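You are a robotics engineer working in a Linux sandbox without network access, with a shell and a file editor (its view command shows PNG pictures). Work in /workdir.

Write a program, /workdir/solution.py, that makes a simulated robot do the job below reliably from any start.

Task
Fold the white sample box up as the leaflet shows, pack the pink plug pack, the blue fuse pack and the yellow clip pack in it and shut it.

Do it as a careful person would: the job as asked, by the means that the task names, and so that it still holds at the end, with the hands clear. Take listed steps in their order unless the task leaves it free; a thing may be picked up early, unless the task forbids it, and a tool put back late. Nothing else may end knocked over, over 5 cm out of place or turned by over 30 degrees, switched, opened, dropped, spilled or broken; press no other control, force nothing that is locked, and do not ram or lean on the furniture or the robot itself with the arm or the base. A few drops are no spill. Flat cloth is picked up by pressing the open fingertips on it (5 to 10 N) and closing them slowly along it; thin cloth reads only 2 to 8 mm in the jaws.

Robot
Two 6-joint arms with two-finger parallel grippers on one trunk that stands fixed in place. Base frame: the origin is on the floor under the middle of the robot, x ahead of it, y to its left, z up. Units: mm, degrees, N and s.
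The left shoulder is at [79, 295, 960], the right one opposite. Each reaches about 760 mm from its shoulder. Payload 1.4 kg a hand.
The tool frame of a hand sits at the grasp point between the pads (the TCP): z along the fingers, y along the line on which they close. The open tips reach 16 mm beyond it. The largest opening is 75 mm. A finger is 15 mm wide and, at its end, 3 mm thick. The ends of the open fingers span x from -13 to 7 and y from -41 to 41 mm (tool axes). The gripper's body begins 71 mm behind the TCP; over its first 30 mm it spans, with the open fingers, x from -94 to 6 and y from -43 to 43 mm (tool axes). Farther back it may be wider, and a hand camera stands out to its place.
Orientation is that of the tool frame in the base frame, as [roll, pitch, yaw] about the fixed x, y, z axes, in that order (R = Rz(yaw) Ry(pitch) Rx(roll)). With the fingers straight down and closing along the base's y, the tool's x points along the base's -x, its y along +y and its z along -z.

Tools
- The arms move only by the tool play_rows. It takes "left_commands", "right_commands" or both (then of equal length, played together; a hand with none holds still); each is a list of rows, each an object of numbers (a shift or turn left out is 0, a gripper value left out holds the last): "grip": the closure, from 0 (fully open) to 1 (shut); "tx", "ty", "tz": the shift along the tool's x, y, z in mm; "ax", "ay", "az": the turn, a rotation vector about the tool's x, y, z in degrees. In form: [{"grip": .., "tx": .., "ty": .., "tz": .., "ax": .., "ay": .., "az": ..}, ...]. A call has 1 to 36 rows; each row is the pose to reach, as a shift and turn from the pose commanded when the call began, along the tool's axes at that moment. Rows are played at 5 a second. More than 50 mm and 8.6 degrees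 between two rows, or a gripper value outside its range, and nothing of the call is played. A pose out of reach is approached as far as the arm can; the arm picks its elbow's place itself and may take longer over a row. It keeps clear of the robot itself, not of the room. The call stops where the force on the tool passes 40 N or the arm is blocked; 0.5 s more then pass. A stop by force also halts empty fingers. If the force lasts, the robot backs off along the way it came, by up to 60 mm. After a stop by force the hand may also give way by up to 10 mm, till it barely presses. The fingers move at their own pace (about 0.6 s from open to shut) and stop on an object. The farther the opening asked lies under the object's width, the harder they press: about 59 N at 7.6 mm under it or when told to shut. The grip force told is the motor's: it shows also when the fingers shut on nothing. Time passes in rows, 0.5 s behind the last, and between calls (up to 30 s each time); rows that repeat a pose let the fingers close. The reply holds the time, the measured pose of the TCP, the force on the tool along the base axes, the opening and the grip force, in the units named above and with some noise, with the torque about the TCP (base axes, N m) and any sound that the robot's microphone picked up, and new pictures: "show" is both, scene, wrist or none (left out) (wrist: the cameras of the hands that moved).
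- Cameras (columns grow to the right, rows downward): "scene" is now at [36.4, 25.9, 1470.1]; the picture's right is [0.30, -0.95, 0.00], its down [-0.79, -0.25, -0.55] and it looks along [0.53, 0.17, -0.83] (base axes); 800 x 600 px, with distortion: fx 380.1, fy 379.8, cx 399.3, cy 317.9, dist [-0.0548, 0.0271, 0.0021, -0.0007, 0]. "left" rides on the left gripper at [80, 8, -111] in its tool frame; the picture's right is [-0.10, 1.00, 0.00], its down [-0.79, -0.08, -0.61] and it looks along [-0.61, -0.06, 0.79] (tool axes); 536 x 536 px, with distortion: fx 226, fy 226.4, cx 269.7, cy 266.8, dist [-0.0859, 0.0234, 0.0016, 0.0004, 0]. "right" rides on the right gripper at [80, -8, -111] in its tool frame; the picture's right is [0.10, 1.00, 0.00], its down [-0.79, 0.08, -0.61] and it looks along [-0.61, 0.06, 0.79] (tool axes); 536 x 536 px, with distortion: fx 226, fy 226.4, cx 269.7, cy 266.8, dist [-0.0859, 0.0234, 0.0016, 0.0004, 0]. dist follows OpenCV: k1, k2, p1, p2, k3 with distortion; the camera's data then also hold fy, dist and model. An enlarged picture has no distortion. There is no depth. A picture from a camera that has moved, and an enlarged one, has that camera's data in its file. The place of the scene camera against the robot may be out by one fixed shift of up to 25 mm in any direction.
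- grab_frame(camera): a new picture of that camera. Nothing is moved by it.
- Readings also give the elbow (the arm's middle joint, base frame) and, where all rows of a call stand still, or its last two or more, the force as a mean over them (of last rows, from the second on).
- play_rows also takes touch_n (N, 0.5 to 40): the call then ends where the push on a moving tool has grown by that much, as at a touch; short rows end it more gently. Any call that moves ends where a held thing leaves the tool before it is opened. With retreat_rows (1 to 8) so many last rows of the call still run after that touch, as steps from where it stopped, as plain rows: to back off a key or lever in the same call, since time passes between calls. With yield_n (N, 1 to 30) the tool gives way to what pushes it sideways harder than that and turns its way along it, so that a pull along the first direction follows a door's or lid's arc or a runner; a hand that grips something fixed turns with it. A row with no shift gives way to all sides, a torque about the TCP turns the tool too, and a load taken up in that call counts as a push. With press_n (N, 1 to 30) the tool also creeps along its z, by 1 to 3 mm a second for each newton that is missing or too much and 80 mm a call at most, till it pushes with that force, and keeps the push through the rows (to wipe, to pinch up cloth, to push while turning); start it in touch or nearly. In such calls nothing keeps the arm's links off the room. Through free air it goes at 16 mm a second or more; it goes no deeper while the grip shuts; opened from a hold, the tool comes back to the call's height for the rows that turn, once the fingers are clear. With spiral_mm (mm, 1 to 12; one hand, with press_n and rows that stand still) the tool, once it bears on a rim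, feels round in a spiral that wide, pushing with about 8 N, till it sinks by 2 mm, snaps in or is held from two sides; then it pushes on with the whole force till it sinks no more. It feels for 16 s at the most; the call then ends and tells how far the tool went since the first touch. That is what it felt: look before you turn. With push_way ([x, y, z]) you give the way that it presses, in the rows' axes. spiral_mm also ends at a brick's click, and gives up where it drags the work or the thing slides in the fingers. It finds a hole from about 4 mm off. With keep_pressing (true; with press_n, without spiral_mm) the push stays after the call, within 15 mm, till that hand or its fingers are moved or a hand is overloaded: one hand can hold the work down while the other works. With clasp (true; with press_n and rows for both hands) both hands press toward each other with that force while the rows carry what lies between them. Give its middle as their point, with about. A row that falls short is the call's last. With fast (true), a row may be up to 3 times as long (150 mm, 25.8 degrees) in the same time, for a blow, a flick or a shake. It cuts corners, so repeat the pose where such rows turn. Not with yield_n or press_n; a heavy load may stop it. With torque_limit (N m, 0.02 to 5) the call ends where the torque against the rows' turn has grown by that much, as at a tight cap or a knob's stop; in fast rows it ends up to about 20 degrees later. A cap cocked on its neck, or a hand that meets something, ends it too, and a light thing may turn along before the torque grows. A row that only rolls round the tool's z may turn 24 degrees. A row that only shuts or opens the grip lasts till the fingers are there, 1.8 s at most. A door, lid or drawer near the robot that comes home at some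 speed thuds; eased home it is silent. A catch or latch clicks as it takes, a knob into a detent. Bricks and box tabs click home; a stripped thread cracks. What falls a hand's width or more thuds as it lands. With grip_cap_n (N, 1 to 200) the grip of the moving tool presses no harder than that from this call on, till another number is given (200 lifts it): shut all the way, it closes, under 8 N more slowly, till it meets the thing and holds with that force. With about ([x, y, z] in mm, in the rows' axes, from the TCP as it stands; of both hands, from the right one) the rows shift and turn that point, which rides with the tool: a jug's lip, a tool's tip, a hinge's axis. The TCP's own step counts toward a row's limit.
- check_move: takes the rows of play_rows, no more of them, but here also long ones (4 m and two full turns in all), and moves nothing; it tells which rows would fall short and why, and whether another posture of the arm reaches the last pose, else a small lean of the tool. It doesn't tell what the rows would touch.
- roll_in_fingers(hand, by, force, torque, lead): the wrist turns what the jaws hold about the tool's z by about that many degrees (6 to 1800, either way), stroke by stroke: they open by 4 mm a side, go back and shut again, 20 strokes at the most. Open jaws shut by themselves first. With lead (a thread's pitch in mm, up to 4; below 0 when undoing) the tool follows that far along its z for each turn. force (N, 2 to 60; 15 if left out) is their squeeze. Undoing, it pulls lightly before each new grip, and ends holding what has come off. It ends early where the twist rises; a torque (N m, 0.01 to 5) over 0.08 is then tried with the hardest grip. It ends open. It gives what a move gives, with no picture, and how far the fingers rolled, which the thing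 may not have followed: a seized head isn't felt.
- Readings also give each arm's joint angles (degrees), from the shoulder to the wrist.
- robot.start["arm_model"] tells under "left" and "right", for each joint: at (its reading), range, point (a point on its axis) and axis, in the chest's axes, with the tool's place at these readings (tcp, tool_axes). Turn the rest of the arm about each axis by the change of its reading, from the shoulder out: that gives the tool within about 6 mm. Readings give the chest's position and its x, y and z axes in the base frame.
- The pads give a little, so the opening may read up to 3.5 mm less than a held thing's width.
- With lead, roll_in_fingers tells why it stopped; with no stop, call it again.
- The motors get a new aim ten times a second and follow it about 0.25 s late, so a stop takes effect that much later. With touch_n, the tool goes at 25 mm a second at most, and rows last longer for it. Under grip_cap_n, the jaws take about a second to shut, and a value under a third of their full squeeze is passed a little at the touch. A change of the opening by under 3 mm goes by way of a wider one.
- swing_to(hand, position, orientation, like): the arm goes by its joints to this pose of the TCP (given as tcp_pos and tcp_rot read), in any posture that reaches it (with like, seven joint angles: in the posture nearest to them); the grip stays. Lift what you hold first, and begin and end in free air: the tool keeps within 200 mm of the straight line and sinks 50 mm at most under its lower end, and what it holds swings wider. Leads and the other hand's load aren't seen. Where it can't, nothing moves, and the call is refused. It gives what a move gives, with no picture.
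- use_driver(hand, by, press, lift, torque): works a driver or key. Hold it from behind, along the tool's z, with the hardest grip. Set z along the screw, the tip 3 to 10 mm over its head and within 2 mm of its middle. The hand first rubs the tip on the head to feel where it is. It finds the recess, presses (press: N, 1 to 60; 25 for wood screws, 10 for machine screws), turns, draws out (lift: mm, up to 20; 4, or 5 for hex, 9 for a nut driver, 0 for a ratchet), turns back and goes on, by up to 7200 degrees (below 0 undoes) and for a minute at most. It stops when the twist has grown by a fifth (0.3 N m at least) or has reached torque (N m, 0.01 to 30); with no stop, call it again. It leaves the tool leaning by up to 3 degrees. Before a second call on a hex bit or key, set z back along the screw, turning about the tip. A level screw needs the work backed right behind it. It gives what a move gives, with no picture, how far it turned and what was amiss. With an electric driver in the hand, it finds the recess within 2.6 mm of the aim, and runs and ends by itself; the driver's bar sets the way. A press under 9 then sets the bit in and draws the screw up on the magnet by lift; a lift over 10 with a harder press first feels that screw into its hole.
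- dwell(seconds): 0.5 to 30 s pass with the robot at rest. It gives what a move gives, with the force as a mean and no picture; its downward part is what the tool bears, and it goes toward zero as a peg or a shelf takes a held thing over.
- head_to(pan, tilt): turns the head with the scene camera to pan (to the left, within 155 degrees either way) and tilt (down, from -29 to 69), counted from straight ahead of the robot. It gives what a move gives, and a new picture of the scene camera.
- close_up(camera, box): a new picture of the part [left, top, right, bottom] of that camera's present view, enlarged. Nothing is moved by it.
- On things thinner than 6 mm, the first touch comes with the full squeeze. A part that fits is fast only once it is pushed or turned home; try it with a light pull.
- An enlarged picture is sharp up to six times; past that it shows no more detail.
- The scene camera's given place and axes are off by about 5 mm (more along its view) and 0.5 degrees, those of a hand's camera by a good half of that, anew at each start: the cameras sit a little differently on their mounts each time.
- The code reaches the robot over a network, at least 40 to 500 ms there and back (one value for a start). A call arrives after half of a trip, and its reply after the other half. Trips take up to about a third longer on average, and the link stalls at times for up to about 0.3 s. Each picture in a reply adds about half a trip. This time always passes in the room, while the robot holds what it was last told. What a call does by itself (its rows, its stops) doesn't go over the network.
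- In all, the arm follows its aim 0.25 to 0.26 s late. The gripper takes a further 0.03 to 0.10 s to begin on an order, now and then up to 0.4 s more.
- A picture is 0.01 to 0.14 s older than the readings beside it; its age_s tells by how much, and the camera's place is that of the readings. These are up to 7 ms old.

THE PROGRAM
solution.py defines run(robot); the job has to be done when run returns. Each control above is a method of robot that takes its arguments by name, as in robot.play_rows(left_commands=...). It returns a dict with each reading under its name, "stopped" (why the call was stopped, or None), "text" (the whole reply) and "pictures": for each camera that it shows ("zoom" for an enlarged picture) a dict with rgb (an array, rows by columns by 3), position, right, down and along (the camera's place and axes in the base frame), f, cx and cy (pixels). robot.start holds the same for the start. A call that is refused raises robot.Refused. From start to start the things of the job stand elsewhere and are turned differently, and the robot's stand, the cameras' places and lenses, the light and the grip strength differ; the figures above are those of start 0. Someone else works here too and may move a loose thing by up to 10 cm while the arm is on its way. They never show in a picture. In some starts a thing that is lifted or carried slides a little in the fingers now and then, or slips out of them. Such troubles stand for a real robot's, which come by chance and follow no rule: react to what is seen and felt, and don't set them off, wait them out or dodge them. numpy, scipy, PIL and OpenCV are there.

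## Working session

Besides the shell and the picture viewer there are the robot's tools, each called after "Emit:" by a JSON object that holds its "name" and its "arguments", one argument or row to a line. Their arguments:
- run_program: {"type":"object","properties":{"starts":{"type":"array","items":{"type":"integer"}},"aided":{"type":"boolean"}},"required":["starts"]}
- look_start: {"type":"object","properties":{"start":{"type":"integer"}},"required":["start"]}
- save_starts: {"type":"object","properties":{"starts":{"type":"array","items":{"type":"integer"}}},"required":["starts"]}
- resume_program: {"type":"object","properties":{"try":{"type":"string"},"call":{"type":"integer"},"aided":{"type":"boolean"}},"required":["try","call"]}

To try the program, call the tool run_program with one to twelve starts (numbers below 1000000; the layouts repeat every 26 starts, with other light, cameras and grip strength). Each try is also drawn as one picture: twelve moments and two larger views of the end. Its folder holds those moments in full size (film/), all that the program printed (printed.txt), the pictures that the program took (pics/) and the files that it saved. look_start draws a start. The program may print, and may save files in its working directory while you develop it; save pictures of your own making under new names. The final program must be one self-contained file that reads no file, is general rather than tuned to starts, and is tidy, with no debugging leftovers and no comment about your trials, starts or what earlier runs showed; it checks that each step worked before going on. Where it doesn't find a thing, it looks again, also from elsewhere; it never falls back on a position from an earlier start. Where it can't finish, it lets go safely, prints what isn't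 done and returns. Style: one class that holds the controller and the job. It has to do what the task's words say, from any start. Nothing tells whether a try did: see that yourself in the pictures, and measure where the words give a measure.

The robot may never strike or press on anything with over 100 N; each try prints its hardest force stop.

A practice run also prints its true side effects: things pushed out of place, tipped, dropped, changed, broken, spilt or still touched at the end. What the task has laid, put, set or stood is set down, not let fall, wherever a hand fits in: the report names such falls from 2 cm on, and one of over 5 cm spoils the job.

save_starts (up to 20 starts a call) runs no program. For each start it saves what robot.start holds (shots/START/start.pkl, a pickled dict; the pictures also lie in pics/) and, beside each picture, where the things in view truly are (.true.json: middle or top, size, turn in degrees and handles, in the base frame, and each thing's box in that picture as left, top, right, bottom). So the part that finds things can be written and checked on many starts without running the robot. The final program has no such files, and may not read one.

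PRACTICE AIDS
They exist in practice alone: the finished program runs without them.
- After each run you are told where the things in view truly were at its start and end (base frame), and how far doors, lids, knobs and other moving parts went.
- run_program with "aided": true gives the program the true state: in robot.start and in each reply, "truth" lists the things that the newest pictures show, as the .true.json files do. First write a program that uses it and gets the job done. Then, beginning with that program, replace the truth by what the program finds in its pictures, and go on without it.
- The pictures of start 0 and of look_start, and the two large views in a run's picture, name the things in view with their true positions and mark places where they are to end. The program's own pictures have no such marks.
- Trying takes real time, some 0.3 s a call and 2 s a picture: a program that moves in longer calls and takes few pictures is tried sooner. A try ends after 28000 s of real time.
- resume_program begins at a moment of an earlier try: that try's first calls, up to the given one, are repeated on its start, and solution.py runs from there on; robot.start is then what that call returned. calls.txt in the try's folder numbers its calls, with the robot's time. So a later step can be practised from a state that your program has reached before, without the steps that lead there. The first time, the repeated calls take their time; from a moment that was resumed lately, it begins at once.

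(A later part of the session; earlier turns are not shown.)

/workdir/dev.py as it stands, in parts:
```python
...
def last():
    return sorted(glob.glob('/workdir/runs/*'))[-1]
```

```bash
cd /workdir && sed -n 664,720p runs/077_start85/log.txt | cut -c1-250; cat src/90_dev.py | sed -n 1,154p
```

```text
476 grab_frame None [] ['taken'] 
# 476 LOOK t1022/1226/133 0.84 0.71 c0.49 [-21.8   7.9  -3. ] front=91 rim=74 
#   pinch near wing 26 ('left', array([-67., 171.]), (1, 0)) inset 35
477 play_rows 1031.8 [([0.4, -0.6, -0.2], 75.0), ([1.1, 1.1, 0.5], 0.0)] [] 
478 grab_frame None [] ['taken'] 
# 478   glance 0.88 [-2.6  1.4 -0.2]
479 play_rows 1034.5 [([-3.6, -1.1, 23.4], 74.6), ([0.2, -0.3, -0.2], 0.0)] [] 
480 play_rows 1042.3 [([1.1, -1.3, 0.6], 74.8), ([0.3, -0.6, 0.5], 0.0)] [] 
481 play_rows 1044.0 [([1.4, -0.7, -0.8], 75.0), ([0.0, -0.1, 0.3], 0.0)] [] 
482 play_rows 1046.9 [([-0.1, 0.3, -0.3], 75.0), ([0.6, -0.3, 0.4], 0.0)] [] 
483 close_up None [] [] 
484 close_up None [] [] 
# 484   glance 0.71 [-0.3 -1.8  0.3]
485 grab_frame None [] ['taken'] 
# 485 LOOK t1047/1255/138 0.74 0.71 c0.59 [-21.5   8.1  -3. ] NW=14/16 
#   pinch near wing 26 ('left', array([-67., 171.]), (1, 0)) inset 36
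486 play_rows 1055.7 [([-0.3, -0.3, 1.1], 75.0), ([1.5, 0.0, -0.1], 0.0)] [] 
487 grab_frame None [] ['taken'] 
# 487   glance 0.91 [-2.9  1.6 -0.2]
488 play_rows 1058.6 [([-3.5, 0.0, 23.6], 74.8), ([0.5, -0.1, 0.1], 0.0)] [] 
489 play_rows 1066.5 [([0.3, -0.6, -0.6], 74.8), ([-0.1, -0.3, -0.3], 0.0)] [] 
490 play_rows 1068.1 [([0.6, 0.2, -0.2], 74.8), ([0.1, 0.6, -0.1], 0.0)] [] 
491 play_rows 1071.0 [([0.6, -0.7, -1.0], 74.8), ([-0.4, 0.5, 0.6], 0.0)] [] 
492 close_up None [] [] 
493 close_up None [] [] 
# 493   glance 0.70 [-0.  -1.8  0.3]
494 grab_frame None [] ['taken'] 
# 494 LOOK t1071/1285/144 0.75 0.7 c0.43 [-21.7   8.1  -3.1] NW=83/85 
#   pinch near wing 22 ('left', array([-67., 171.]), (1, 0)) inset 41
495 play_rows 1079.6 [([0.7, 0.2, 0.1], 74.8), ([0.1, 0.1, 0.5], 0.0)] [] 
496 grab_frame None [] ['taken'] 
# 496   glance 0.91 [-1.   1.4  0.2]
497 play_rows 1082.7 [([-1.7, 0.5, 17.5], 74.6), ([0.9, -0.2, -0.3], 0.0)] [] 
498 play_rows 1086.8 [([-3.5, -0.4, 14.5], 9.2), ([0.3, -0.2, 0.6], 0.0)] [] 
499 dwell 1095.4 [([-2.2, -1.5, 14.1], 9.0), ([-0.2, -0.2, -0.2], 0.0)] [] 
500 play_rows 1097.0 [([1.4, -1.2, 0.8], 74.8), ([0.6, -0.1, -0.6], 0.0)] [] 
501 play_rows 1098.5 [([1.5, -0.7, -0.8], 75.0), ([0.3, -0.4, -0.7], 0.0)] [] 
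502 play_rows 1101.5 [([1.1, -0.2, -1.4], 75.0), ([0.5, -0.8, 0.6], 0.0)] [] 
503 close_up None [] [] 
504 close_up None [] [] 
# 504   glance 0.70 [-0.  -1.5  0.4]
505 grab_frame None [] ['taken'] 
# 505 LOOK t1102/1329/149 0.77 0.7 c0.43 [-22.    8.2  -3.1] NW=100/102 
#   pinch far wing 30 ('left', array([ 67., 171.]), (-1, 0)) inset 35
506 play_rows 1110.6 [([-1.9, 0.9, -0.2], 75.0), ([0.7, 0.1, 0.1], 0.0)] [] 
507 play_rows 1111.5 [([-5.0, 1.3, 0.3], 75.0), ([-0.6, -0.6, -0.3], 0.0)] [] 
508 grab_frame None [] ['taken'] 
# 508   glance 0.89 [1.  0.6 0.1]
509 play_rows 1115.0 [([4.3, -1.8, 21.9], 74.4), ([0.4, 0.1, 0.5], 0.0)] [] 
510 play_rows 1122.8 [([0.1, 0.5, -0.4], 74.8), ([0.4, -0.4, 0.1], 0.0)] [] 
511 play_rows 1124.9 [([-5.2, 1.6, -0.9], 74.8), ([0.2, 0.3, 0.3], 0.0)] [] 
512 play_rows 1128.0 [([1.0, 1.4, 0.5], 74.8), ([0.8, 0.1, 0.5], 0.0)] [] 
513 close_up None [] [] 
514 close_up None [] [] 
# 514   glance 0.68 [ 0.3 -1.4  0.1]
515 grab_frame None [] ['taken'] 
# 515 LOOK t1128/1369/155 0.77 0.68 c0.56 [-22.2   8.2  -2.9] FW=1/0 
import pickle, base64, time
np.set_printoptions(precision=1,suppress=True,linewidth=200)
TN={'':'floor','front wall':'front','wall top':'rim','inner wall':'inner','back wall':'back','lid':'lid','lid flap':'flap'}
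for a,b in (('left','near'),('right','far')):
    TN.update({a+' side':b+' side',a+' front ear':b+' front ear',a+' back ear':b+' back ear',a+' lid wing':b+' wing'})
def short(n): return ''.join(w[0] for w in n.split()).upper() if ' ' in n else n
class Spy:
    def __init__(s,r,n=0): s.r=r; s.n=n; s.start=r.start; s.Refused=r.Refused; s.truth={}; s.fresh={}; s.log=open('log.txt','w'); s.calls=[]
    def __getattr__(s,k):
        f=getattr(s.r,k)
        def g(**kw):
            s.n+=1
            r=f(**kw)
            for t in r.get('truth') or []:
                n=t['name']
                if n.startswith('white sample box') and n[17:] in TN: n=TN[n[17:]]
                s.truth[n]=t
            if r.get('truth'): s.fresh={TN.get(t['name'][17:]):t for t in r['truth'] if t['name'].startswith('white sample box')}
            odd=[l for l in r['text'].split('\n') if not l.startswith(('left_','right_','clock','chest','head')) and 'joints allow' not in l and 'stops so far' not in l and 'an f, cx' not in l]
            print(s.n,k,r.get('clock'),[ (np.array(r[h+'_wrist_force']).tolist(),r[h+'_gripper_width']) for h in HANDS if h+'_wrist_force' in r],odd,r.get('stopped') or '',file=s.log,flush=True)
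            for c,p in (r.get('pictures') or {}).items(): p['call']=s.n
            return r
        return g
class Dev(BoxJob):
    verbose=False; cheat=False; t0=time.time(); c0=time.process_time()
    shown=['front','rim','inner','near front ear','far front ear','near side','far side']
    def __init__(s,robot,state=None):
        s.aided=robot.start.get('truth') is not None
        if state:
            s.__dict__.update(pickle.loads(base64.b64decode(state))); s.robot=Spy(robot,s.ncall); s.reading=s.saved_reading
            if 'scene' in s.__dict__: s.lens={**OLD_LENS,'scene':s.__dict__.pop('scene')}
            for k,v in dict(set_down=set(),clicks=0,presses_home=0,rim_turned=False,setbacks=0,unsure=set(),holder=None,leaflet=pose([170,0,0]),packs={}).items(): s.__dict__.setdefault(k,v)
            for c,p in s.lens.items(): p['rgb']=np.zeros((600,800,3) if c=='scene' else (536,536,3),np.uint8)
            s.aided=True
        else: super().__init__(Spy(robot))
    def state(s):
        d={k:v for k,v in s.__dict__.items() if k not in('robot','reading','verbose','cheat','shown','views') and not callable(v)}
        d['saved_reading']={k:v for k,v in s.reading.items() if k not in('pictures','truth','text','arm_model')}; d['ncall']=s.robot.n
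        d['lens']={c:{k:v for k,v in p.items() if k!='rgb' and isinstance(k,str)} for c,p in s.lens.items()}
        return d
    def keep(s):
        with open('states.pkl','ab') as f: pickle.dump((s.robot.n,pickle.dumps(s.state())),f)
    def move(s,*a,**k):
        r=super().move(*a,**k); s.keep()
        if s.verbose: s.trace(a[0])
        return r
    def say(s,*a): print('#',*a,file=s.robot.log,flush=True)
    def trace(s,h):
        if DRY: return
        f={}
        if s.aided and s.verbose>1: s.robot.grab_frame(camera=h); f=s.robot.fresh
        s.say(s.robot.n,'   ',h[0],s.tip(h),'F',s.force(h).round(),'w%.0f'%s.reading[h+'_gripper_width'],' '.join(f"{short(n)}={f[n]['now']:.0f}" for n in s.shown if n in f),'tilt %s'%f['floor']['tilt'] if f.get('floor',{}).get('tilt',0)>1 else '')
    def true_box(s):
        f=s.robot.fresh; ang={**s.angle,**{n:t['now'] for n,t in f.items() if n and 'now' in t}}
        names=[n for n in f if n and 'centre' in f[n] and 'wing' not in n and n!='inner']
        if len(names)<3: return None
        mid=lambda n:(np.min(PANELS[n][3],0)+np.max(PANELS[n][3],0))/2
        a=np.array([apply(s.panel_pose(n,ang),[*mid(n),1.5]) for n in names])[:,:2]; b=np.array([f[n]['centre'] for n in names])[:,:2]
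        za=(a-a.mean(0))@[1,1j]; zb=(b-b.mean(0))@[1,1j]; yaw=np.degrees(np.angle((zb*za.conj()).sum())); R=turn('z',yaw)
        return pose([*(b.mean(0)-R[:2,:2]@a.mean(0)),750],R)
    def spot_box(s,camera,*a):
        r=super().spot_box(camera,*a); s.views.append((camera,(r[2][0].get('call'),r[2][1],inv(s.box0)@s.box@r[1],round(float(r[0]),2)))); return r
    def read_angles(s,views,*panels):
        if DRY:
            n=panels[0]
            s.clicks+=2*(s.angle['front']>80)
            if len(panels)==1 or ' ear' in n: s.angle[n]=min({'rim':10,'flap':58}.get(n,90),s.angle[n]+(45 if ' ear' not in n else 90))
        else: super().read_angles(views,*panels)
    clear=0
    def look(s,*panels):
        s.verbose=False; s.clear_hands(); s.views=[]; s.box0=s.box; before=pickle.dumps(s.state()); T={}; note=''
        try: super().look(*panels)
        finally:
            if s.aided and not DRY and panels:
                for c in ('scene','left','right'):
                    s.robot.grab_frame(camera=c); T.update({n:t['now'] for n,t in s.robot.fresh.items() if n and 'now' in t})
                    if all(n in T for n in panels+('inner',)*('rim' in panels)): break
                if 'rim' in T and 'inner' in T: note='(%.0f+%.0f)'%(T['rim'],T['inner'])*('rim' in panels); T['rim']=(T['rim']+T['inner'])/2
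                else: T.pop('rim',0)
                T.pop('inner',0)
            with open('looks.pkl','ab') as f: pickle.dump(dict(n=s.robot.n,state=before,panels=panels,views=s.views,truth=T,got=dict(s.angle)),f)
        s.say(s.robot.n,'LOOK t%.0f/%.0f/%.0f'%(s.reading['clock'],time.time()-s.t0,time.process_time()-s.c0),*[v and v[3] for _,v in s.views],'c%.2f'%s.clear*bool(panels),to_step(s.box)[[0,1,5]],' '.join(f'{short(n)}={a:.0f}'+(f'/{T[n]:.0f}' if n in T else '') for n,a in s.angle.items() if n in panels or abs(a-T.get(n,a))>6),note)
        for n in panels:
            if abs(s.angle[n]-T.get(n,s.angle[n]))>9: s.say("  MISREAD",n)
        s.keep()
    def fit_box(s,view,reach,*a,**k):
        s.score=1
        if DRY: return pose(),1
        r=super().fit_box(view,reach,*a,**k); s.score=r[1]
        if view[0].get('on hand'): s.say(s.robot.n,'  glance %.2f'%r[1],to_step(r[0])[[0,1,5]])
        return r
    def fit_arm(s,h):
        r=super().fit_arm(h); n=len(s.sightings[h])
        if n>4: s.say(s.robot.n,'  cal',h,n,len(s.tip_rays[h]),s.joint_error[h],'res',r[:6*n].reshape(-1,6).std(0),'sag',s.sag[h])
        return r
    def calibrated(s,h): return h in s.sighted_at if DRY else super().calibrated(h)
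    def find_blank(s):
        if DRY: s.table=pose([458.36,42.52,750],turn('z',-4.73)); s.arm_base={h:inv(s.table) for h in HANDS}; s.scene_base=inv(s.table)
        else: super().find_blank()
        s.say('began',int(s.t0-BUILT),'table',to_step(s.table)[[0,1,2,5]])
    def spot_pack(s,view,name,within=np.inf,most_miss=2.4):
        if DRY and name in s.packs: return True
        r=super().spot_pack(view,name,within,most_miss)
        s.say(s.robot.n,'  pack',name[:4],within if within<99 else '',r and (to_step(inv(s.box)@s.packs[name][0])[[0,1,5]],s.packs[name][1])); return r
    def slide_box(s,shift): s.say('  slide',to_step(shift)[[0,1,5]]); super().slide_box(shift)
    def plan_pinch(s,*a):
        top,way=super().plan_pinch(*a); s.say('  pinch',a[0],top,way and (way[0],way[1][:2,3],way[2:]),'inset %.0f'%a[1]); return top,way
    def straddle_way(s,*a):
        w=super().straddle_way(*a); s.say('  way',*a,w[3]); return w
    def attempt(s,act,panels):
        if LIMIT*60<time.time()-BUILT<4*3600: raise Stuck('wall clock limit')
        def told():
            try: act()
            except (Astray,s.robot.Refused) as e: s.say(s.robot.n,'  ASTRAY',type(e).__name__,str(e)[:200]); raise
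        super().attempt(told,panels)
    def follow(s,way,rows,**k):
        s.say('  follow',way[0],np.array(rows[-1][:6])); s.verbose=2
        if DRY and tuple(rows[-1])==CLAMP[-1]: s.robot.r.block=8
        try: return super().follow(way,rows,**k)
        finally: s.verbose=False
    def push_over(s,way):
        try: super().push_over(way)
        except Astray:
            if not DRY: raise
    def press_ears(s,ears,*a):
        s.say('  press',len(ears)); s.verbose=2*(len(ears)>1)
        try: super().press_ears(ears,*a)
        finally: s.verbose=False
    def carry(s,name,hand,grasp,width,goal):
        s.say('  carry',name,hand,width,'lean %.0f'%np.degrees(np.arccos(-grasp[2,2])),to_step(goal)[[0,1,5]]); s.verbose=1
        if DRY: s.robot.r.block=width
        super().carry(name,hand,grasp,width,goal)
        if DRY: s.robot.r.block=0
    def fit_angles(s,*a):
        if not DRY: super().fit_angles(*a)
    def fold_front(s):
        try: super().fold_front()
        except Stuck as e: s.say('FRONT FAILED',e); print('FRONT FAILED'); raise
    def stow(s,*a):
        try: super().stow(*a)
        except Stuck as e: s.say('PACK FAILED',e); print('PACK FAILED')
    def bend(s,n,*a):
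        try: super().bend(n,*a)
        except Stuck as e:
            if 'side' in n or 'rim' in n: raise
            s.say('BEND FAILED',e); print('BEND FAILED',n)
    def shut_box(s):
        s.shown=['back','lid','flap','near wing','far wing']; super().shut_box()
    def clearness(s,*a): return 1 if DRY else super().clearness(*a)
    def snap(s,tag,c=(0,40,0),r=170):
        p,_=s.enlarge(apply(s.box,np.array(c)+np.array([[r*.7,0,0],[-r*.7,0,0],[0,r,0],[0,-r,0]])))
        cv2.imwrite(f'snap_{s.robot.n:03d}_{tag}.jpg',p['rgb'][...,::-1])
DRY=False
OLD_LENS={'left': {'f': 226.0, 'cx': 269.7, 'cy': 266.8, 'fy': 226.4, 'dist': np.array([-0.0859,  0.0234,  0.0016,  0.0004,  0.    ])}, 'right': {'f': 226.0, 'cx': 269.7, 'cy': 266.8, 'fy': 226.4, 'dist': np.array([-0.0859,  0.0234,  0.0016,  0.0004,  0.    ])}}
```

```bash
cd /workdir && cat > wg.py <<'E'
import sys,glob,re
for d in sorted(glob.glob('runs/'+sys.argv[1])):
    try: L=open(d+'/log.txt').read().split('\n')
    except: continue
    out={}; cur=None; w=''
    for l in L:
        m=re.match(r'#   pinch (.*?) (-?\d+) \(\'(\w)',l)
        if m: cur=m[1]; top=m[2]; h=m[3]; w=''
        m=re.match(r'\d+ dwell .*?\[\(\[.*?\], ([\d.]+)\), \(\[.*?\], ([\d.]+)',l)
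        if m and cur: w='w'+m[1 if h=='l' else 2]
        if 'ASTRAY' in l and cur: w+='!'
        if 'LOOK' in l and cur:
            k=''.join(x[0] for x in cur.split()).upper() if ' ' in cur else cur
            m=re.search(k+r'=(\S+)',l)
            out.setdefault(cur,[]).append('%s%s%s:%s'%(h,top,w,m[1] if m else '?')); cur=None
    print(d[5:],' || '.join(k[0]+' '+' '.join(v) for k,v in out.items() if sys.argv[2] in k))
E
python3 wg.py '07[567]_*' wing
```

```text
075_start26 n l30:18/20 l30:79/79 l30w16.8:89/90 || f l30:2/2 l30:28/31 l30w12.9:91/90
075_start27 n l30:31/32 l30w16.2:90/91 || f l30:1/0 l30:1/0 l30:7/7 l30:32/33 l30w9.7:98/98
075_start28 n l30:31/32 l30w15.5:88/90 || f l30:8/7 l30:28/33 l30w16.6:90/90
075_start29 n l30:30/32 l30w15.8:91/92 || f l30:21/20 l30:80/80 l30w17.6:90/90
075_start30 
075_start31 n l30:28/32 l30w16.3:88/89 || f l30:8/5 l30:27/31 l30w15.8:90/90
075_start32 n l30:24/26 l30w14.6:88/90 || f l30:3/5 l30:24/29 l30w12.7:86/86
075_start33 n l30:8/11 l30:34/37 l26w17.8:89/91 || f l30:27/28 l30w16.0:88/88
075_start34 n l30:7/8 l30:32/34 l30w16.2:89/90 || f l30:0 l30:0 l30:1 l30:22 l30:82/82 l30w6.0:101/102
075_start35 
075_start37 n l30:18/20 l30:77/79 l30w17.1:88/90 || f l30:2/0 l30:16/13 l30:76/76 l30w14.6:93/93
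075_start38 n l30:29/32 l30w16.7:86/87 || f l30:1/1 l30:13/11 l30:75/74 l30w14.0:95/94
076_start52 n l30:-2/0 l30:-2/0 l30:2/4 l30:28/29 l30w11.2:95/96 || f l30:0/0 l30:7/8 l30:30/31 l30w11.7:94/93
076_start53 n l30:31/33 l30w11.8:95/97 || f l30:2/0 l30:3/1 l30:24/19 l30w11.0:86/86 l30w10.1:98/98
076_start54 n l30:32/34 l30w11.9:95/97 || f l30:17/14 l30:83/83 l30w10.1:99/99
076_start55 n l30:26/28 l30w10.6:94/95 || f l30:12/10 l30:77/78 l30w12.5:97/97
076_start56 n l30:20/24 l30:82/83 l30w12.1:96/97 || f l30:13/14 l30:41/43 l30w12.1:96/97
076_start57 n l30:15/20 l30:83/84 l30w9.7:98/99 || f l30:3/0 l30:2/0 l30:2/0 l30:2/1 l30:2/2 l30:28/27 l30w10.8:95/95
076_start58 
076_start59 n l30:22/24 l26:87/88 l26w9.2:100/101 || f l30:17/16 l30:77/78 l30w12.8:95/96
076_start60 
076_start61 n l30:31/32 l30w11.8:92/92 || f l30:2/1 l30:10/9 l30:32/32 l30w12.2:93/94
076_start62 n l30:19/21 l30:86/87 l30w8.8:98/100 || f l30:10/8 l30:33/32 l30w12.1:95/95
076_start64 n l30:32/32 l30w11.9:95/96 || f l30:0/0 l30:4/4 l30:31/31 l30w11.6:94/95
077_start30 n l30:30/32 l30w11.6:88/90 l30w9.9:99/99 || f l30:4/1 l30:16/14 l30:78/79 l30w12.5:91/92 l30w9.9:99/100
077_start60 n l30:23/26 l30w10.6:97/97 || f l30:8 l30:32/32 l30w11.9:86/86 l30w8.8:100/101
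077_start78 n l30:17/19 l30!:16/19 l30!:16/19 l30:83/85 l30w9.3:97/99 || f l30:2/2 l30:26/27 l30w11.0:80/79 l30w12.5:96/96
077_start79 n l30:30/32 l30w11.4:96/97 || f l30:1/0 l30:1/0 l30:8/8 l30:34/33 l30w12.3:94/94
077_start80 n l30:26/29 l30w11.0:92/94 || f l30:5/3 l30:30/31 l30w10.8:97/97
077_start81 n l30:23/24 l30w11.2:93/95 || f l30:2/0 l30:2/0 l30:2/0 l30:2/0 l30:4/2 l30:32/30 l30w12.2:94/95
077_start83 
077_start84 n l30:10/12 l30:74/76 l26w13.5:95/96 || f l30:8/8 l30:30/32 l30w11.2:95/96
077_start85 n l26:14/16 l26:83/85 l22w9.0:100/102 || f l30:1/0 l30:7/6 l30:31/31 l30w12.4:94/94
077_start87 n l30:34/36 l30w12.1:97/97 || f l30:8/7 l30:34/34 l30w12.8:92/93
077_start89 n l30:24/27 l30w11.7:90/92 l30w9.1:100/101 || f l30:4/1 l30:28/28 l30w11.7:92/93
077_start90 n l30:28/30 l30w10.9:94/94 || f l30:10/9 l30:33/34 l30w11.7:95/95
```

```bash
cd /workdir && cat src/25_look.py | sed -n 120,218p; sed -n 52,175p runs/077_start85/log.txt | grep -v 'grab_frame\|close_up' | cut -c1-330; python3 wg.py '07[567]_*' side
```

```text
        points = np.vstack([self.box_points(a) for a in ({}, flat, {n: 90 * (PANELS[n][0] in names) for n in flat})])
        view = self.enlarge(np.vstack([apply(self.box, points) + c * (reach, reach, 0) for c in CORNERS]), camera)
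        fits = [self.fit_box(view, reach, None, names)]
        if flat and fits[0][1] < 0.66:
            fits += [self.fit_box(view, reach), self.fit_box(view, reach, flat, names)]
        shift, score = max(fits, key=lambda fit: fit[1])
        return score, shift, view

    def find_box(self, names):
        """Find the box by some of its panels: at its place, else around it, else from elsewhere; a close view of it."""
        def spot_at(place):
            self.box = place
            score, shift, view = self.spot_box(camera, names)
            return score, place @ shift, view

        last = self.box
        for camera in ("scene", "left"):
            finds = [spot_at(last)]
            if finds[0][0] < 0.66:
                elsewhere = last @ self.spot_box(camera, names, 132)[1]
                if apart(finds[0][1], elsewhere) > 8:
                    finds.append(spot_at(elsewhere))
            best, self.box, close_view = max(finds, key=lambda find: find[0])
            if best > 0.36:
                return close_view
        self.box = last
        raise Stuck("the box was lost from sight")

    def read_angles(self, views, panel, *carrier):
        """See how far a panel is folded, and maybe one that it rides on: first one by one, and if in doubt together."""
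        def refine(name, reach):
            self.fit_angles(views, 2.5, {name: np.arange(-6, 127, 3) if reach is None else self.angle[name] + np.r_[-reach:reach + 1:3]})
            self.fit_angles(views, 1.5, {name: self.angle[name] + np.linspace(-3, 3, 9)})

        for name, reach in [(n, 21) for n in carrier] + [(panel, None)] + [(n, 6) for c in carrier for n in (c, panel)]:
            refine(name, reach)
        if carrier and self.clearness(views, [panel, *carrier]) < 0.25:
            self.fit_angles(views, 3, {n: np.arange(0, 105, 4) for n in (panel, *carrier)})
            for name in (*carrier, panel):
                refine(name, 3)

    def clearness(self, views, panels):
        """How clearly some pictures show the edges of some panels, and of those that ride on them."""
        names = [n for n in PANELS if self.rides_on(n, panels)]
        seen, lengths = self.evidence(views, 2.5, names=names)
        return seen @ lengths / (lengths.sum() + 3)

    def look(self, *panels):
        """Park the hands, and see where the box is and, from two sides, how far some of its panels are folded.

        The other raised panels may have crept a little, so they are read anew as well.
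        """
        self.clear_hands()
        steady = [n for n in PANELS if not self.rides_on(n, panels)]
        views = [self.find_box(steady)]
        if panels:
            score, shift, (picture, camera) = self.spot_box("left", steady)
            views += [(picture, self.box @ inv(self.box @ shift) @ camera)] * int(score > 0.5)
            self.read_angles(views, *panels)
            self.clear = self.clearness(views, panels)
            for name in steady:
                if self.angle[name] > 30:
                    self.fit_angles(views, 2, {name: self.angle[name] + np.r_[-20 if "side" in name else -8:9:2]})

    def approach(self, hand, goal, opening):
        """Travel to a pose at the box, and make sure that nobody has moved the box meanwhile."""
        self.travel(hand, goal, opening)
        shift, score = self.fit_box(self.hand_view(hand), 3, spans=(3, 2, 1.5))
        if score < 0.5 or apart(goal, shift @ goal) > 6:
            before = self.box
            self.look()
            if apart(before, self.box) > 3:
                raise Astray("the box has moved")
            self.travel(hand, goal, opening)

    def attempt(self, act, panels):
        """Act as far as it goes, and look at some panels."""
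        try:
            act()
        except (Astray, self.robot.Refused) as why:
            print("Broke an attempt off:", why)
        self.look(*panels)

    def repeat(self, act, panels, done, tries, failure):
        """Make attempts till a step is done."""
        setbacks = 0
        for _ in range(tries):
            if done():
                return
            self.setbacks, before = setbacks, dict(self.angle)
            self.attempt(act, panels)
            setbacks += not panels or self.angle[panels[0]] < before[panels[0]] + 6
        if failure and not done():
            raise Stuck(failure)

    def whims(self, count):
        """Numbers to add to the merits of some plans, so that another plan is chosen after a setback."""
        return np.random.default_rng(self.setbacks).uniform(0, 5 * self.setbacks, count)

# 42   cal right 7 4 [0.3 0.4 0.3 3.8 3.7 0.1] res [0.4 0.8 0.6 0.5 0.7 0.4] sag [ 0.   0.  -0.   0.1  0.1  0.1]
43 play_rows 91.1 [([-0.5, 0.3, -0.2], 75.0), ([0.1, 0.0, -0.1], 75.0)] [] 
# 44 LOOK t91/120/13 0.92  [-0.8 -0.   0. ]  
#   pinch near side 30 ('left', array([-71.5,  22. ]), (-1, 15)) inset 27
45 play_rows 100.2 [([-0.2, 0.1, 1.1], 75.0), ([0.9, 0.3, 0.0], 75.0)] [] 
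# 46   glance 0.81 [-1.6 -0.3  0.4]
47 play_rows 103.5 [([-0.5, 2.4, 24.8], 74.8), ([1.0, 0.5, 0.6], 75.0)] [] 
48 play_rows 104.5 [([0.3, -0.3, -0.2], 69.8), ([1.0, 0.3, -0.6], 75.0)] ['stopped in row 2 (left hand): the force on the tool passed its limit at 40 N (the readings are from after the stop); the commanded pose is now the measured one'] stopped in row 2 (left hand): the force on the tool passed its limit at 40 N (the readings ar
# 48   ASTRAY Astray the left hand was stopped
49 swing_to 105.9 [([-0.3, -0.6, -0.7], 71.6), ([-0.2, 0.1, 0.2], 75.0)] [] 
50 play_rows 113.6 [([0.0, -0.5, -0.4], 75.0), ([0.4, 0.7, 0.4], 75.0)] [] 
# 52   glance 0.84 [-0.8 -1.1  0.4]
# 55 LOOK t114/152/16 0.91 0.84 c0.53 [-1.1 -0.   0. ] NS=0 
#   pinch near side 30 ('left', array([-71.5,  22. ]), (-1, 15)) inset 27
56 play_rows 125.6 [([0.7, 0.4, -0.2], 75.0), ([0.5, 0.6, 0.5], 75.0)] [] 
# 57   glance 0.81 [-1.6 -0.6  0.2]
58 play_rows 129.0 [([-2.9, 1.4, 22.3], 74.8), ([0.9, -0.1, 0.2], 75.0)] [] 
59 play_rows 129.9 [([0.5, -0.6, 0.7], 71.8), ([1.0, 0.2, 0.0], 75.0)] ['stopped in row 2 (left hand): the force on the tool passed its limit at 40 N (the readings are from after the stop); the commanded pose is now the measured one'] stopped in row 2 (left hand): the force on the tool passed its limit at 40 N (the readings are 
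# 59   ASTRAY Astray the left hand was stopped
60 swing_to 130.8 [([0.3, -0.5, -0.7], 71.8), ([0.6, 0.2, 0.6], 75.0)] [] 
61 play_rows 138.5 [([0.5, -0.3, -0.5], 74.8), ([0.6, 0.3, -0.5], 75.0)] [] 
# 63   glance 0.86 [-0.5 -1.2  0.3]
# 66 LOOK t138/186/21 0.91 0.86 c0.53 [-1.1 -0.   0. ] NS=-1 
#   pinch near side 30 ('left', array([-71.5,  22. ]), (-1, 15)) inset 27
67 play_rows 150.9 [([-0.6, 0.5, 0.7], 74.8), ([-0.2, 0.9, -0.3], 75.0)] [] 
# 68   glance 0.82 [-1.6 -0.6  0.1]
69 play_rows 154.5 [([-1.5, 2.4, 23.0], 74.8), ([0.4, -0.6, 0.3], 75.0)] [] 
70 play_rows 155.4 [([-0.1, -0.5, 0.9], 71.6), ([-0.6, 1.0, 0.0], 75.0)] ['stopped in row 2 (left hand): the force on the tool passed its limit at 40 N (the readings are from after the stop); the commanded pose is now the measured one'] stopped in row 2 (left hand): the force on the tool passed its limit at 40 N (the readings ar
# 70   ASTRAY Astray the left hand was stopped
71 swing_to 156.3 [([-0.2, -0.5, -0.6], 71.6), ([0.0, -0.6, -0.2], 75.0)] [] 
72 play_rows 164.0 [([0.0, -1.8, -1.0], 74.8), ([0.2, -0.9, 0.3], 75.0)] [] 
# 74   glance 0.84 [-0.3 -1.   0.4]
# 77 LOOK t164/222/25 0.91 0.84 c0.54 [-1.3 -0.  -0.1] NS=-1 
#   pinch near side 30 ('left', array([-71.5,   0. ]), (-1, 15)) inset 27
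78 play_rows 176.5 [([0.5, 1.0, 0.9], 74.8), ([-0.2, 0.0, -0.4], 75.0)] [] 
# 79   glance 0.82 [-1.4 -0.9  0. ]
80 play_rows 179.8 [([-0.5, 1.2, 22.5], 74.4), ([0.6, -0.5, 0.0], 75.0)] [] 
81 play_rows 180.8 [([0.9, -1.0, -0.1], 69.8), ([-0.6, 0.7, -0.3], 75.0)] ['stopped in row 2 (left hand): the force on the tool passed its limit at 40 N (the readings are from after the stop); the commanded pose is now the measured one'] stopped in row 2 (left hand): the force on the tool passed its limit at 40 N (the readings a
# 81   ASTRAY Astray the left hand was stopped
82 swing_to 182.2 [([0.5, 0.5, 0.1], 71.6), ([0.4, -0.2, -0.4], 75.0)] [] 
83 play_rows 189.9 [([1.4, 1.1, 0.5], 75.0), ([-0.6, -1.2, -0.1], 75.0)] [] 
# 85   glance 0.83 [ 0.  -1.2  0.4]
# 88 LOOK t190/253/28 0.91 0.83 c0.53 [-1.9 -0.3 -0.1] NS=0 
#   pinch near side 30 ('left', array([-71.5,   0. ]), (-1, 15)) inset 27
89 play_rows 201.7 [([-0.2, 0.5, 0.6], 75.0), ([-0.2, 0.9, -0.1], 75.0)] [] 
90 play_rows 202.6 [([-1.2, 0.9, 0.0], 75.0), ([0.6, 0.1, 0.4], 75.0)] [] 
# 91   glance 0.83 [-0.7 -0.3  0. ]
92 play_rows 206.0 [([0.1, 1.1, 22.8], 74.8), ([-0.1, -0.1, -0.3], 75.0)] [] 
93 play_rows 207.1 [([-0.5, 0.5, 3.1], 70.0), ([0.3, -0.3, 0.5], 75.0)] ['stopped in row 3 (left hand): the force on the tool passed its limit at 40 N (the readings are from after the stop); the commanded pose is now the measured one'] stopped in row 3 (left hand): the force on the tool passed its limit at 40 N (the readings are
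# 93   ASTRAY Astray the left hand was stopped
94 swing_to 208.0 [([-0.1, -0.8, -0.3], 74.0), ([0.9, 0.5, 0.4], 75.0)] [] 
95 play_rows 215.7 [([1.7, 0.1, 0.6], 74.0), ([0.1, 0.9, 0.2], 75.0)] [] 
# 97   glance 0.85 [ 0.  -1.2  0.4]
# 100 LOOK t216/286/33 0.91 0.85 c0.56 [-1.9 -0.3 -0.1] NS=-1 
#   pinch near side 26 ('left', array([-71.5,  45. ]), (-1, 0)) inset 27
101 play_rows 228.1 [([0.0, -0.2, -0.8], 74.0), ([0.6, -0.4, -0.2], 75.0)] [] 
# 102   glance 0.86 [-1.4  0.3  0.5]
103 play_rows 231.3 [([-4.5, 2.0, 24.1], 73.8), ([-0.2, -0.3, -0.5], 75.0)] [] 
104 play_rows 239.2 [([-1.6, 1.2, 0.3], 74.8), ([0.4, 0.7, -0.1], 75.0)] [] 
105 play_rows 240.8 [([2.3, -0.9, -0.2], 75.0), ([0.4, 0.6, -1.2], 75.0)] [] 
106 play_rows 248.3 [([0.8, -0.1, 0.4], 75.0), ([-0.3, -0.3, -1.0], 75.0)] [] 
# 108   glance 0.83 [-0.3 -1.   0.4]
# 111 LOOK t248/331/37 0.9 0.83 c0.59 [-1.9 -0.3 -0.1] NS=19 
#   pinch near side 26 ('left', array([-71.5,  45. ]), (-1, 0)) inset 29
112 play_rows 260.7 [([3.3, -0.4, 0.0], 75.0), ([-0.9, -0.2, 0.8], 75.0)] [] 
113 play_rows 261.6 [([1.0, -0.3, -0.5], 75.0), ([-0.6, 0.6, -0.8], 75.0)] [] 
# 114   glance 0.87 [-0.7  0.   0.3]
115 play_rows 264.9 [([-3.2, 1.5, 23.2], 74.8), ([-0.7, -0.4, 0.6], 75.0)] [] 
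116 play_rows 272.8 [([-0.3, 0.5, 0.5], 74.8), ([0.2, -0.4, 0.4], 75.0)] [] 
117 play_rows 274.4 [([2.7, -0.7, -0.8], 75.0), ([-0.3, -0.4, -1.0], 75.0)] [] 
118 play_rows 281.9 [([0.1, 0.2, -0.4], 75.0), ([0.4, -0.4, 0.4], 75.0)] [] 
# 120   glance 0.82 [-0.3 -0.9  0.2]
# 123 LOOK t282/371/42 0.84 0.82 c0.58 [ 4.4  0.3 -0.3] NS=32 
#   pinch near side 30 ('right', array([-71.5,   0. ]), (-1, -30)) inset 33
124 swing_to 287.8 [([-0.3, -1.0, -0.6], 75.0), ([-0.8, -0.7, -1.6], 75.0)] [] 
125 play_rows 292.5 [([0.7, -0.6, 0.3], 75.0), ([-0.8, 0.6, 1.1], 75.0)] [] 
126 play_rows 293.4 [([0.0, -0.4, -0.6], 75.0), ([-1.4, -1.0, -0.2], 75.0)] [] 
# 127   glance 0.71 [-0.6 -1.2  0.5]
128 play_rows 297.4 [([-0.1, 0.2, 0.7], 75.0), ([-2.2, 0.8, 19.4], 74.8)] [] 
075_start26 n l30:22/23 l30:59/60 l26w32.8:70/70 l22w34.7:78/79 || f l30:2 l30:2 l30:7 l30:26 l30:62 l30w25.4:81
075_start27 n l30:19 l30:62 l30w32.4:76 || f l30:6 l30:28 l30:53 l30w29.0:73 l30w32.2:79
075_start28 n l30:-1 l30:-1 l26:16 l30:26 l30:31 l30:70 l30w25.6:79 || f l30:6 l30:28 l30:? l30w32.8:72 l30w33.1:74
075_start29 n l30:23 l30:58 l30w30.7:74 || f l30:25 l30:59 l30w31.2:77
075_start30 n l30:22/23 l30:59/62 l30w30.7:76/78 || f l30:23 l30!:39 l30w23.1:76
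075_start31 n l30:22/24 l30:65/65 l30w32.6:74/75 l30w32.6:77/79 || f l30:20 l30:39 l30w24.2:74 l30w31.9:80
075_start32 n l30!:18/19 l26!:29/30 l26!:51/51 l18w30.5:63/64 l18w35.9:77/78 || f l30:8 l30:26 l30:31 l30:70 l30w30.8:77
075_start33 n l30:20 l30!:20 l30:62 l26w31.5:77 || f r30:25 l30:? l30:31 l30:64 l30w31.0:81
075_start34 n l30:19 l30:36 l30w22.8:76 || f l30:2 l30:14 l30:30 l30:67 l30w30.0:74 l30w30.5:76
075_start35 n l30:22/24 l30:59/61 l30w31.4:76/78 || f l30:18 l30:32 l30w22.2:71 l30w32.9:77
075_start37 n l30!:-2 l30:22 l30:62 l30w30.2:76 || f l30:20 l30:57 l30w29.6:79
075_start38 n l30:22/23 l30:34/36 l30w22.5:71/73 l26w32.6:78/79 || f l30:9 l30:29 l30:58 l30w30.7:77
076_start52 n l30:15/16 l30:30/31 l26:69/68 l22w33.2:79/80 || f l30:4 l30:4 l30:21 l30:32 l30w22.4:70 l30w30.8:78
076_start53 n l30:22 l30:? l30w31.7:77 || f l30:16 l30:28 l30:58 l30w31.0:70 l30w30.0:77
076_start54 n l30:0 l30:0 l26:19 l30:30 l30:66 l30w32.2:76 || f l30:? l30:? l30w23.1:70 l30:?
076_start55 n l30:22 l30:60 l30w31.5:74 l30w30.0:79 || f l30:19 l30:34 l30w22.6:72 l30w30.0:80
076_start56 n l30:22/23 l30:35/37 l30w22.4:73/74 l30w30.3:79/81 || f l30:10 l30:28 l30:64 l30w32.5:80
076_start57 n l30:22/25 l30:66/67 l30w31.6:77/79 || f l30:26 l30:68 l30w30.8:81
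076_start58 n l30:9/10 l26:22/24 l26:59/61 l22w31.9:76/78 || f r30:? r30:? r30:? r30:? r30:? l30:? l30:? l30:? l30w22.9:73 l30w30.1:77
076_start59 n l30!:0 l30:22 l30:64 l26w32.6:77 || f l30:? l30:? l30:62 l30w32.0:75
076_start60 n l30:22 l30!:22 l30:67 l26w31.6:80 || f l30:11 l30:28 l30:62 l30w32.3:78
076_start61 n l30:-1/0 l26:18/20 l26:28/31 l30:63/66 l30w32.6:74/76 l30w30.1:78/80 || f l30:4 l30:24 l30:38 l30w23.7:71 l30w30.4:80
076_start62 n l30:20 l30:63 l30w32.6:76 || f l30:23 l30:47 l30w27.2:74
076_start64 n l30:19/20 l30:35/37 l30w21.8:72/73 l26w31.6:77/79 || f l30:22 l30:34 l30w23.1:70 l30w30.3:79
077_start30 n l30:8/10 l30:28/31 l30:65/67 l30w32.7:74/76 || f l30:17 l30:33 l30w22.1:72 l30w30.4:80
077_start60 n l30:22 l30:65 l30w32.5:77 || f l30:20 l30:35 l30w22.2:72 l30w30.8:80
077_start78 n l30:22/24 l30:60/61 l26w31.9:72/73 l22w32.8:76/77 || f l30:2 l30:2 l30:5 l30:24 l30:34 l30w22.6:70 l30w30.7:74
077_start79 n l30:22 l26:61 l30w31.0:79 || f l30:10 l30:26 l30:44 l30w26.2:73 l30w29.9:78
077_start80 n l30:-1 l30:0 l26:18 l30:29 l30:65 l30w32.2:76 || f l30:? l30:? l30w22.3:69 l30:?
077_start81 n l30:22 l30:63 l30w32.4:74 || f l30:25 l30:62 l30w32.4:78
077_start83 n l30:24/25 l30:58/63 l30w30.7:74/76 || f l30:26 l30:64 l30w32.4:80
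077_start84 n l30!:19/20 l26:30/31 l26!:52/52 l14w32.3:60/61 l14w37.3:73/74 l14w36.3:79/80 || f l30:? l30:? l30:? l30:? l30w31.4:71 l30w30.7:79
077_start85 n l30!:0 l30!:-1 l30!:-1 l30!:0 l30!:-1 l26:19 l26:32 r30:68 r26w31.6:80 || f r30:13 r30:25 r30:38 l30:? l30w30.4:77
077_start87 n l30:-1/0 l26:19/20 l26:31/33 l30:70/73 l30w30.6:78/81 || f l30:19 l30:34 l30w22.1:72 l30w31.3:80
077_start89 n l30:22 l30:36 l30w23.1:72 l30w30.4:78 || f l30:22 l30:57 l30w30.7:77
077_start90 n l30:19/20 l30!:35/37 l30w21.8:74/75 l26w31.5:76/77 || f l30:22 l30:35 l30w22.7:74 l30w31.0:80
```

```bash
cd /workdir && cat > wh.py <<'E'
import sys,glob,re,numpy as np
rows=[]
for d in sorted(glob.glob('runs/'+sys.argv[1])):
    try: L=open(d+'/log.txt').read().split('\n')
    except: continue
    cur=None; last={}; tab=None
    for l in L:
        m=re.match(r'# began \d+ table \[(.*)\]',l)
        if m: tab=np.array(m[1].split(),float)
        m=re.match(r"#   pinch (.*?) (-?\d+) \('(\w)\w+', array\(\[(.*?),(.*?)\]\), \((-?1), (-?\d+)",l)
        if m: cur=m; note=''; F=None
        m=re.match(r'\d+ play_rows \S+ \[\(\[(.*?)\], [\d.]+\), \(\[(.*?)\]',l)
        if m and cur:
            f=np.array(m[1 if cur[3]=='l' else 2].split(','),float)
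            if f[2]>12 and F is None: F=f
        if 'ASTRAY' in l and cur: note+='!'
        if 'LOOK' in l:
            b=np.array(re.search(r'\[(.*?)\]',l)[1].split(),float)
            if cur:
                n=cur[1]; k=''.join(x[0] for x in n.split()).upper() if ' ' in n else n
                m=re.search(k+r'=(-?\d+)',l)
                if m:
                    a=float(m[1]); c,s=np.cos(np.radians(tab[3])),np.sin(np.radians(tab[3])); cb,sb=np.cos(np.radians(b[2])),np.sin(np.radians(b[2]))
                    p=np.array([float(cur[4]),float(cur[5])]); p=b[:2]+[cb*p[0]-sb*p[1],sb*p[0]+cb*p[1]]; p=tab[:2]+[c*p[0]-s*p[1],s*p[0]+c*p[1]]-[79,295 if cur[3]=='l' else -295]
                    if last.get(n,0)<4: rows.append((n,cur[3],int(cur[6]),int(cur[7]),round(np.hypot(*p)),round(np.degrees(np.arctan2(p[1],p[0]))-tab[3]-b[2]),a,note,d[5:8]+d[14:],F))
                    last[n]=a
                cur=None
for r in sorted(rows,key=lambda r:r[:6]):
    if sys.argv[2] in r[0]: print(*r[1:-1],end=' | ')
E
for p in 'near side' 'far side' 'near wing' 'far wing' flap; do echo; echo == $p; python3 wh.py '07[4567]_*' "$p"; done
```

```text
== near side
l -1 0 356 -3 9.0  07658 | l -1 0 360 -3 19.0 ! 0746 | l -1 0 363 -22 22.0  07538 | l -1 0 365 -22 19.0  07664 | l -1 0 373 -30 19.0  07785 | l -1 0 373 -4 18.0 ! 07532 | l -1 0 373 1 19.0 ! 07784 | l -1 0 374 -23 19.0  07790 | l -1 0 381 -21 22.0  07412 | l -1 15 360 -30 22.0  07659 | l -1 15 372 -33 0.0 ! 07659 | l -1 15 385 -33 20.0  07533 | l -1 15 385 -33 0.0 ! 07785 | l -1 15 385 -33 -1.0 ! 07785 | l -1 15 385 -33 -1.0 ! 07785 | l -1 15 389 -32 22.0  0747 | l -1 15 397 -36 0.0 ! 07785 | l -1 15 397 -36 -1.0 ! 07785 | l -1 15 406 -32 22.0  07653 | l 1 -15 362 13 22.0  07526 | l 1 -15 383 13 15.0  07652 | l 1 -15 384 16 22.0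  07778 | l 1 0 264 -29 23.0  07410 | l 1 0 269 -25 20.0  07662 | l 1 0 286 -36 22.0  07657 | l 1 0 287 -43 22.0  07789 | l 1 0 291 -39 22.0  0745 | l 1 0 298 -42 -2.0 ! 07537 | l 1 0 298 -42 22.0  07537 | l 1 0 308 -36 22.0  07531 | l 1 0 310 -37 24.0  07783 | l 1 0 311 -36 22.0  07656 | l 1 0 327 -39 8.0  07730 | l 1 0 328 -39 22.0  07530 | l 1 0 336 -36 8.0  0744 | l 1 0 352 -23 20.0  0748 | l 1 0 356 -23 22.0  07660 | l 1 0 356 -23 22.0  07760 | l 1 0 360 -24 19.0  07534 | l 1 15 391 -53 -1.0  0742 | l 1 15 391 -53 0.0  0742 | l 1 15 394 -50 22.0  07655 | l 1 15 395 -54 -1.0  07528 | l 1 15 395 -54 -1.0  07528 | l 1 15 397 -45 0.0  0749 | l 1 15 398 -44 22.0  07535 | l 1 15 400 -51 22.0  0743 | l 1 15 401 -52 0.0  07654 | l 1 15 401 -52 0.0  07654 | l 1 15 404 -47 -1.0  07661 | l 1 15 405 -51 22.0  07781 | l 1 15 408 -52 23.0  07529 | l 1 15 409 -55 20.0  0742 | l 1 15 409 -50 -1.0  07780 | l 1 15 409 -50 0.0  07780 | l 1 15 413 -56 16.0  07528 | l 1 15 413 -48 19.0  0749 | l 1 15 414 -43 -1.0  07787 | l 1 15 418 -53 19.0  07654 | l 1 15 420 -49 18.0  07661 | l 1 15 426 -52 18.0  07780 | l 1 15 429 -46 19.0  07787 | l 1 30 403 -33 19.0  07527 | l 1 30 410 -34 22.0  07779 | l 1 30 420 -34 8.0  0741 | 
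== far side
l -1 -30 482 -37 10.0  0742 | l -1 -30 484 -38 6.0  07528 | l -1 -30 506 -33 16.0  0749 | l -1 -30 508 -33 18.0  07535 | l -1 -30 510 -35 4.0  07661 | l -1 -30 528 -32 19.0  07787 | l -1 -15 461 -35 70.0  07654 | l -1 -15 469 -33 19.0  07655 | l -1 -15 473 -35 69.0  07780 | l -1 -15 475 -34 20.0  0743 | l -1 -15 476 -35 25.0  07529 | l -1 -15 477 -35 25.0  07781 | l -1 0 395 -19 26.0  07410 | l -1 0 400 -16 23.0  07662 | l -1 0 407 -29 22.0  07789 | l -1 0 410 -26 21.0  0745 | l -1 0 410 -24 26.0  07657 | l -1 0 415 -29 20.0  07537 | l -1 0 430 -25 20.0  07531 | l -1 0 432 -25 26.0  07783 | l -1 0 440 -25 10.0  07656 | l -1 0 444 -28 23.0  07530 | l -1 0 446 -28 17.0  07730 | l -1 0 456 -26 9.0  0744 | l -1 0 458 -3 2.0  07526 | l -1 0 459 -3 2.0  07526 | l -1 0 461 -1 9.0  0740 | l -1 0 478 0 2.0  07778 | l -1 0 478 0 2.0  07778 | l -1 0 488 -3 4.0  07652 | l 1 -15 490 -25 62.0  07659 | l 1 -15 494 -23 6.0  07527 | l 1 -15 497 -22 9.0  07538 | l 1 -15 501 -28 8.0  0741 | l 1 -15 501 -24 10.0  07779 | l 1 -15 510 -17 22.0  07790 | l 1 -15 512 -25 16.0  07653 | l 1 -15 514 -15 19.0  07412 | l 1 0 458 0 7.0  07526 | l 1 0 479 3 5.0  07778 | l 1 0 483 -16 12.0  0748 | l 1 0 483 -14 11.0  07660 | l 1 0 483 -14 20.0  07760 | l 1 0 486 -11 14.0  07534 | l 1 0 487 -22 73.0  07658 | l 1 0 490 -21 22.0  07664 | l 1 0 492 -14 2.0  07534 | l 1 0 493 -24 66.0  0746 | l 1 0 501 -11 8.0  07532 | l 1 0 509 -16 71.0  07784 | r 1 30 517 37 25.0  07533 | r 1 30 522 37 13.0  07785 | r 1 30 533 37 4.0  0747 | 
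== near wing
l -1 0 306 -12 22.0  07659 | l -1 0 317 -15 8.0  07533 | l -1 0 338 22 -2.0  07652 | l -1 0 355 31 90.0  0740 | l -1 0 355 31 17.0  07778 | l 1 0 213 1 14.0  0745 | l 1 0 214 -6 24.0  07789 | l 1 0 218 -8 18.0  07537 | l 1 0 221 -1 15.0  07657 | l 1 0 222 -3 20.0  07656 | l 1 0 228 10 17.0  07410 | l 1 0 234 -5 30.0  07730 | l 1 0 234 -1 28.0  07531 | l 1 0 236 17 19.0  07662 | l 1 0 245 -4 3.0  0744 | l 1 0 264 0 28.0  0744 | l 1 0 266 -33 26.0  07655 | l 1 0 271 -32 32.0  07654 | l 1 0 271 -18 32.0  07664 | l 1 0 273 -44 30.0  0743 | l 1 0 277 -34 23.0  07781 | l 1 0 278 -14 31.0  07527 | l 1 0 279 -37 30.0  07529 | l 1 0 279 -33 29.0  0742 | l 1 0 280 -33 31.0  07528 | l 1 0 286 -30 26.0  07780 | l 1 0 286 -17 29.0  07538 | l 1 0 289 -34 22.0  0741 | l 1 0 299 9 23.0  07760 | l 1 0 300 -12 30.0  07779 | l 1 0 303 6 7.0  07534 | l 1 0 309 2 24.0  07532 | l 1 0 313 -19 28.0  0746 | l 1 0 313 -19 31.0  07653 | l 1 0 313 -11 31.0  07661 | l 1 0 315 7 21.0  0748 | l 1 0 320 -6 14.0  07785 | l 1 0 322 -2 28.0  07790 | l 1 0 322 24 18.0  07526 | l 1 0 324 -39 26.0  0749 | l 1 0 324 -1 34.0  07787 | l 1 0 326 -6 4.0  0747 | l 1 0 328 -2 27.0  07412 | l 1 0 334 20 2.0  07652 | l 1 0 338 22 -2.0  07652 | l 1 0 345 21 28.0  07652 | l 1 0 348 -1 10.0  07784 | 
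== far wing
l -1 0 347 -4 4.0  07789 | l -1 0 347 1 18.0  0745 | l -1 0 351 -5 2.0  07537 | l -1 0 352 -4 16.0  07537 | l -1 0 355 -1 3.0  07657 | l -1 0 355 -1 2.0  07657 | l -1 0 356 0 13.0  07656 | l -1 0 356 2 2.0  07657 | l -1 0 357 0 28.0  07657 | l -1 0 360 6 9.0  07410 | l -1 0 367 11 10.0  07662 | l -1 0 368 0 8.0  07531 | l -1 0 369 -3 4.0  07730 | l -1 0 374 -28 2.0  0743 | l -1 0 374 -28 7.0  0743 | l -1 0 381 -20 12.0  07655 | l -1 0 385 -19 2.0  07781 | l -1 0 388 -23 21.0  07529 | l -1 0 390 -22 2.0  07781 | l -1 0 391 -21 2.0  07781 | l -1 0 392 -22 17.0  07654 | l -1 0 395 -23 2.0  07781 | l -1 0 397 -23 23.0  0742 | l -1 0 398 -23 8.0  07528 | l -1 0 398 0 3.0  0744 | l -1 0 400 1 20.0  0744 | l -1 0 401 -12 0.0  07664 | l -1 0 401 -12 4.0  07664 | l -1 0 406 -7 7.0  07527 | l -1 0 407 -23 8.0  0741 | l -1 0 407 -21 5.0  07780 | l -1 0 409 -10 1.0  07527 | l -1 0 409 -10 1.0  07527 | l -1 0 415 -12 1.0  07538 | l -1 0 415 -12 13.0  07538 | l -1 0 429 -23 32.0  0749 | l -1 0 429 -6 8.0  07779 | l -1 0 431 -1 24.0  07532 | l -1 0 431 7 8.0  07760 | l -1 0 432 -26 3.0  0749 | l -1 0 432 -8 1.0  07779 | l -1 0 432 -8 1.0  07779 | l -1 0 434 -25 3.0  0749 | l -1 0 437 -9 17.0  07659 | l -1 0 440 -13 4.0  0746 | l -1 0 440 -11 24.0  07653 | l -1 0 441 -14 2.0  07653 | l -1 0 442 -14 3.0  07653 | l -1 0 445 2 3.0  07532 | l -1 0 446 -8 2.0  07661 | l -1 0 446 5 11.0  0748 | l -1 0 447 -7 10.0  07661 | l -1 0 447 6 0.0  07534 | l -1 0 447 6 0.0  07534 | l -1 0 450 18 28.0  07526 | l -1 0 453 -4 1.0  07785 | l -1 0 453 -4 7.0  07785 | l -1 0 456 -1 10.0  07790 | l -1 0 457 -1 8.0  07787 | l -1 0 458 -4 7.0  0747 | l -1 0 461 -1 2.0  07412 | l -1 0 461 1 2.0  07412 | l -1 0 462 -1 2.0  07412 | l -1 0 469 22 26.0  07778 | l -1 0 475 17 7.0  07652 | l -1 0 475 22 8.0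  0740 | l -1 0 482 0 8.0  07784 | l 1 0 356 -3 2.0  07657 | l 1 0 356 0 2.0  07657 | l 1 0 390 -21 4.0  07781 | l 1 0 446 4 1.0  07534 | l 1 0 446 4 22.0  07534 | l 1 0 452 18 2.0  07526 | l 1 0 458 -8 27.0  07533 | l 1 0 463 -2 10.0  07412 | l 1 0 472 22 2.0  07778 | l 1 0 475 17 0.0  07652 | 
== flap
l -1 -15 368 -2 18.0  07787 | l -1 0 246 11 36.0  07410 | l -1 0 250 3 22.0  07789 | l -1 0 255 1 9.0  07656 | l -1 0 260 11 28.0  0745 | l -1 0 261 4 8.0  07537 | l -1 0 261 18 32.0  07662 | l -1 0 267 8 8.0  07657 | l -1 0 268 3 24.0  07730 | l -1 0 270 3 13.0  07531 | l -1 0 275 -34 29.0  0743 | l -1 0 279 -29 30.0  07528 | l -1 0 288 -26 28.0  07780 | l -1 0 293 -20 28.0  07654 | l -1 0 296 5 32.0  07760 | l -1 0 297 -21 26.0  0742 | l -1 0 300 -17 10.0  07655 | l -1 0 301 -13 7.0  07664 | l -1 0 303 -20 10.0  07781 | l -1 0 306 -21 27.0  07529 | l -1 0 306 -11 8.0  07527 | l -1 0 307 -22 6.0  0741 | l -1 0 307 -19 33.0  0746 | l -1 0 307 7 26.0  0744 | l -1 0 309 -9 16.0  07779 | l -1 0 317 -8 16.0  07538 | l -1 0 325 6 27.0  0748 | l -1 0 331 -3 24.0  07790 | l -1 0 332 -26 31.0  0749 | l -1 0 333 3 12.0  07532 | l -1 0 334 -4 15.0  07785 | l -1 0 336 -3 10.0  07412 | l -1 0 337 -9 32.0  07661 | l -1 0 339 -12 7.0  07653 | l -1 0 339 -4 16.0  07659 | l -1 0 354 -1 8.0  0747 | l -1 0 363 13 28.0  07534 | l -1 0 365 -4 32.0  07533 | l -1 0 365 1 13.0  07784 | l -1 0 376 22 28.0  07652 | l -1 0 383 28 18.0  07526 | l -1 0 393 28 22.0  07778 | l -1 0 393 29 23.0  0740 | 
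```

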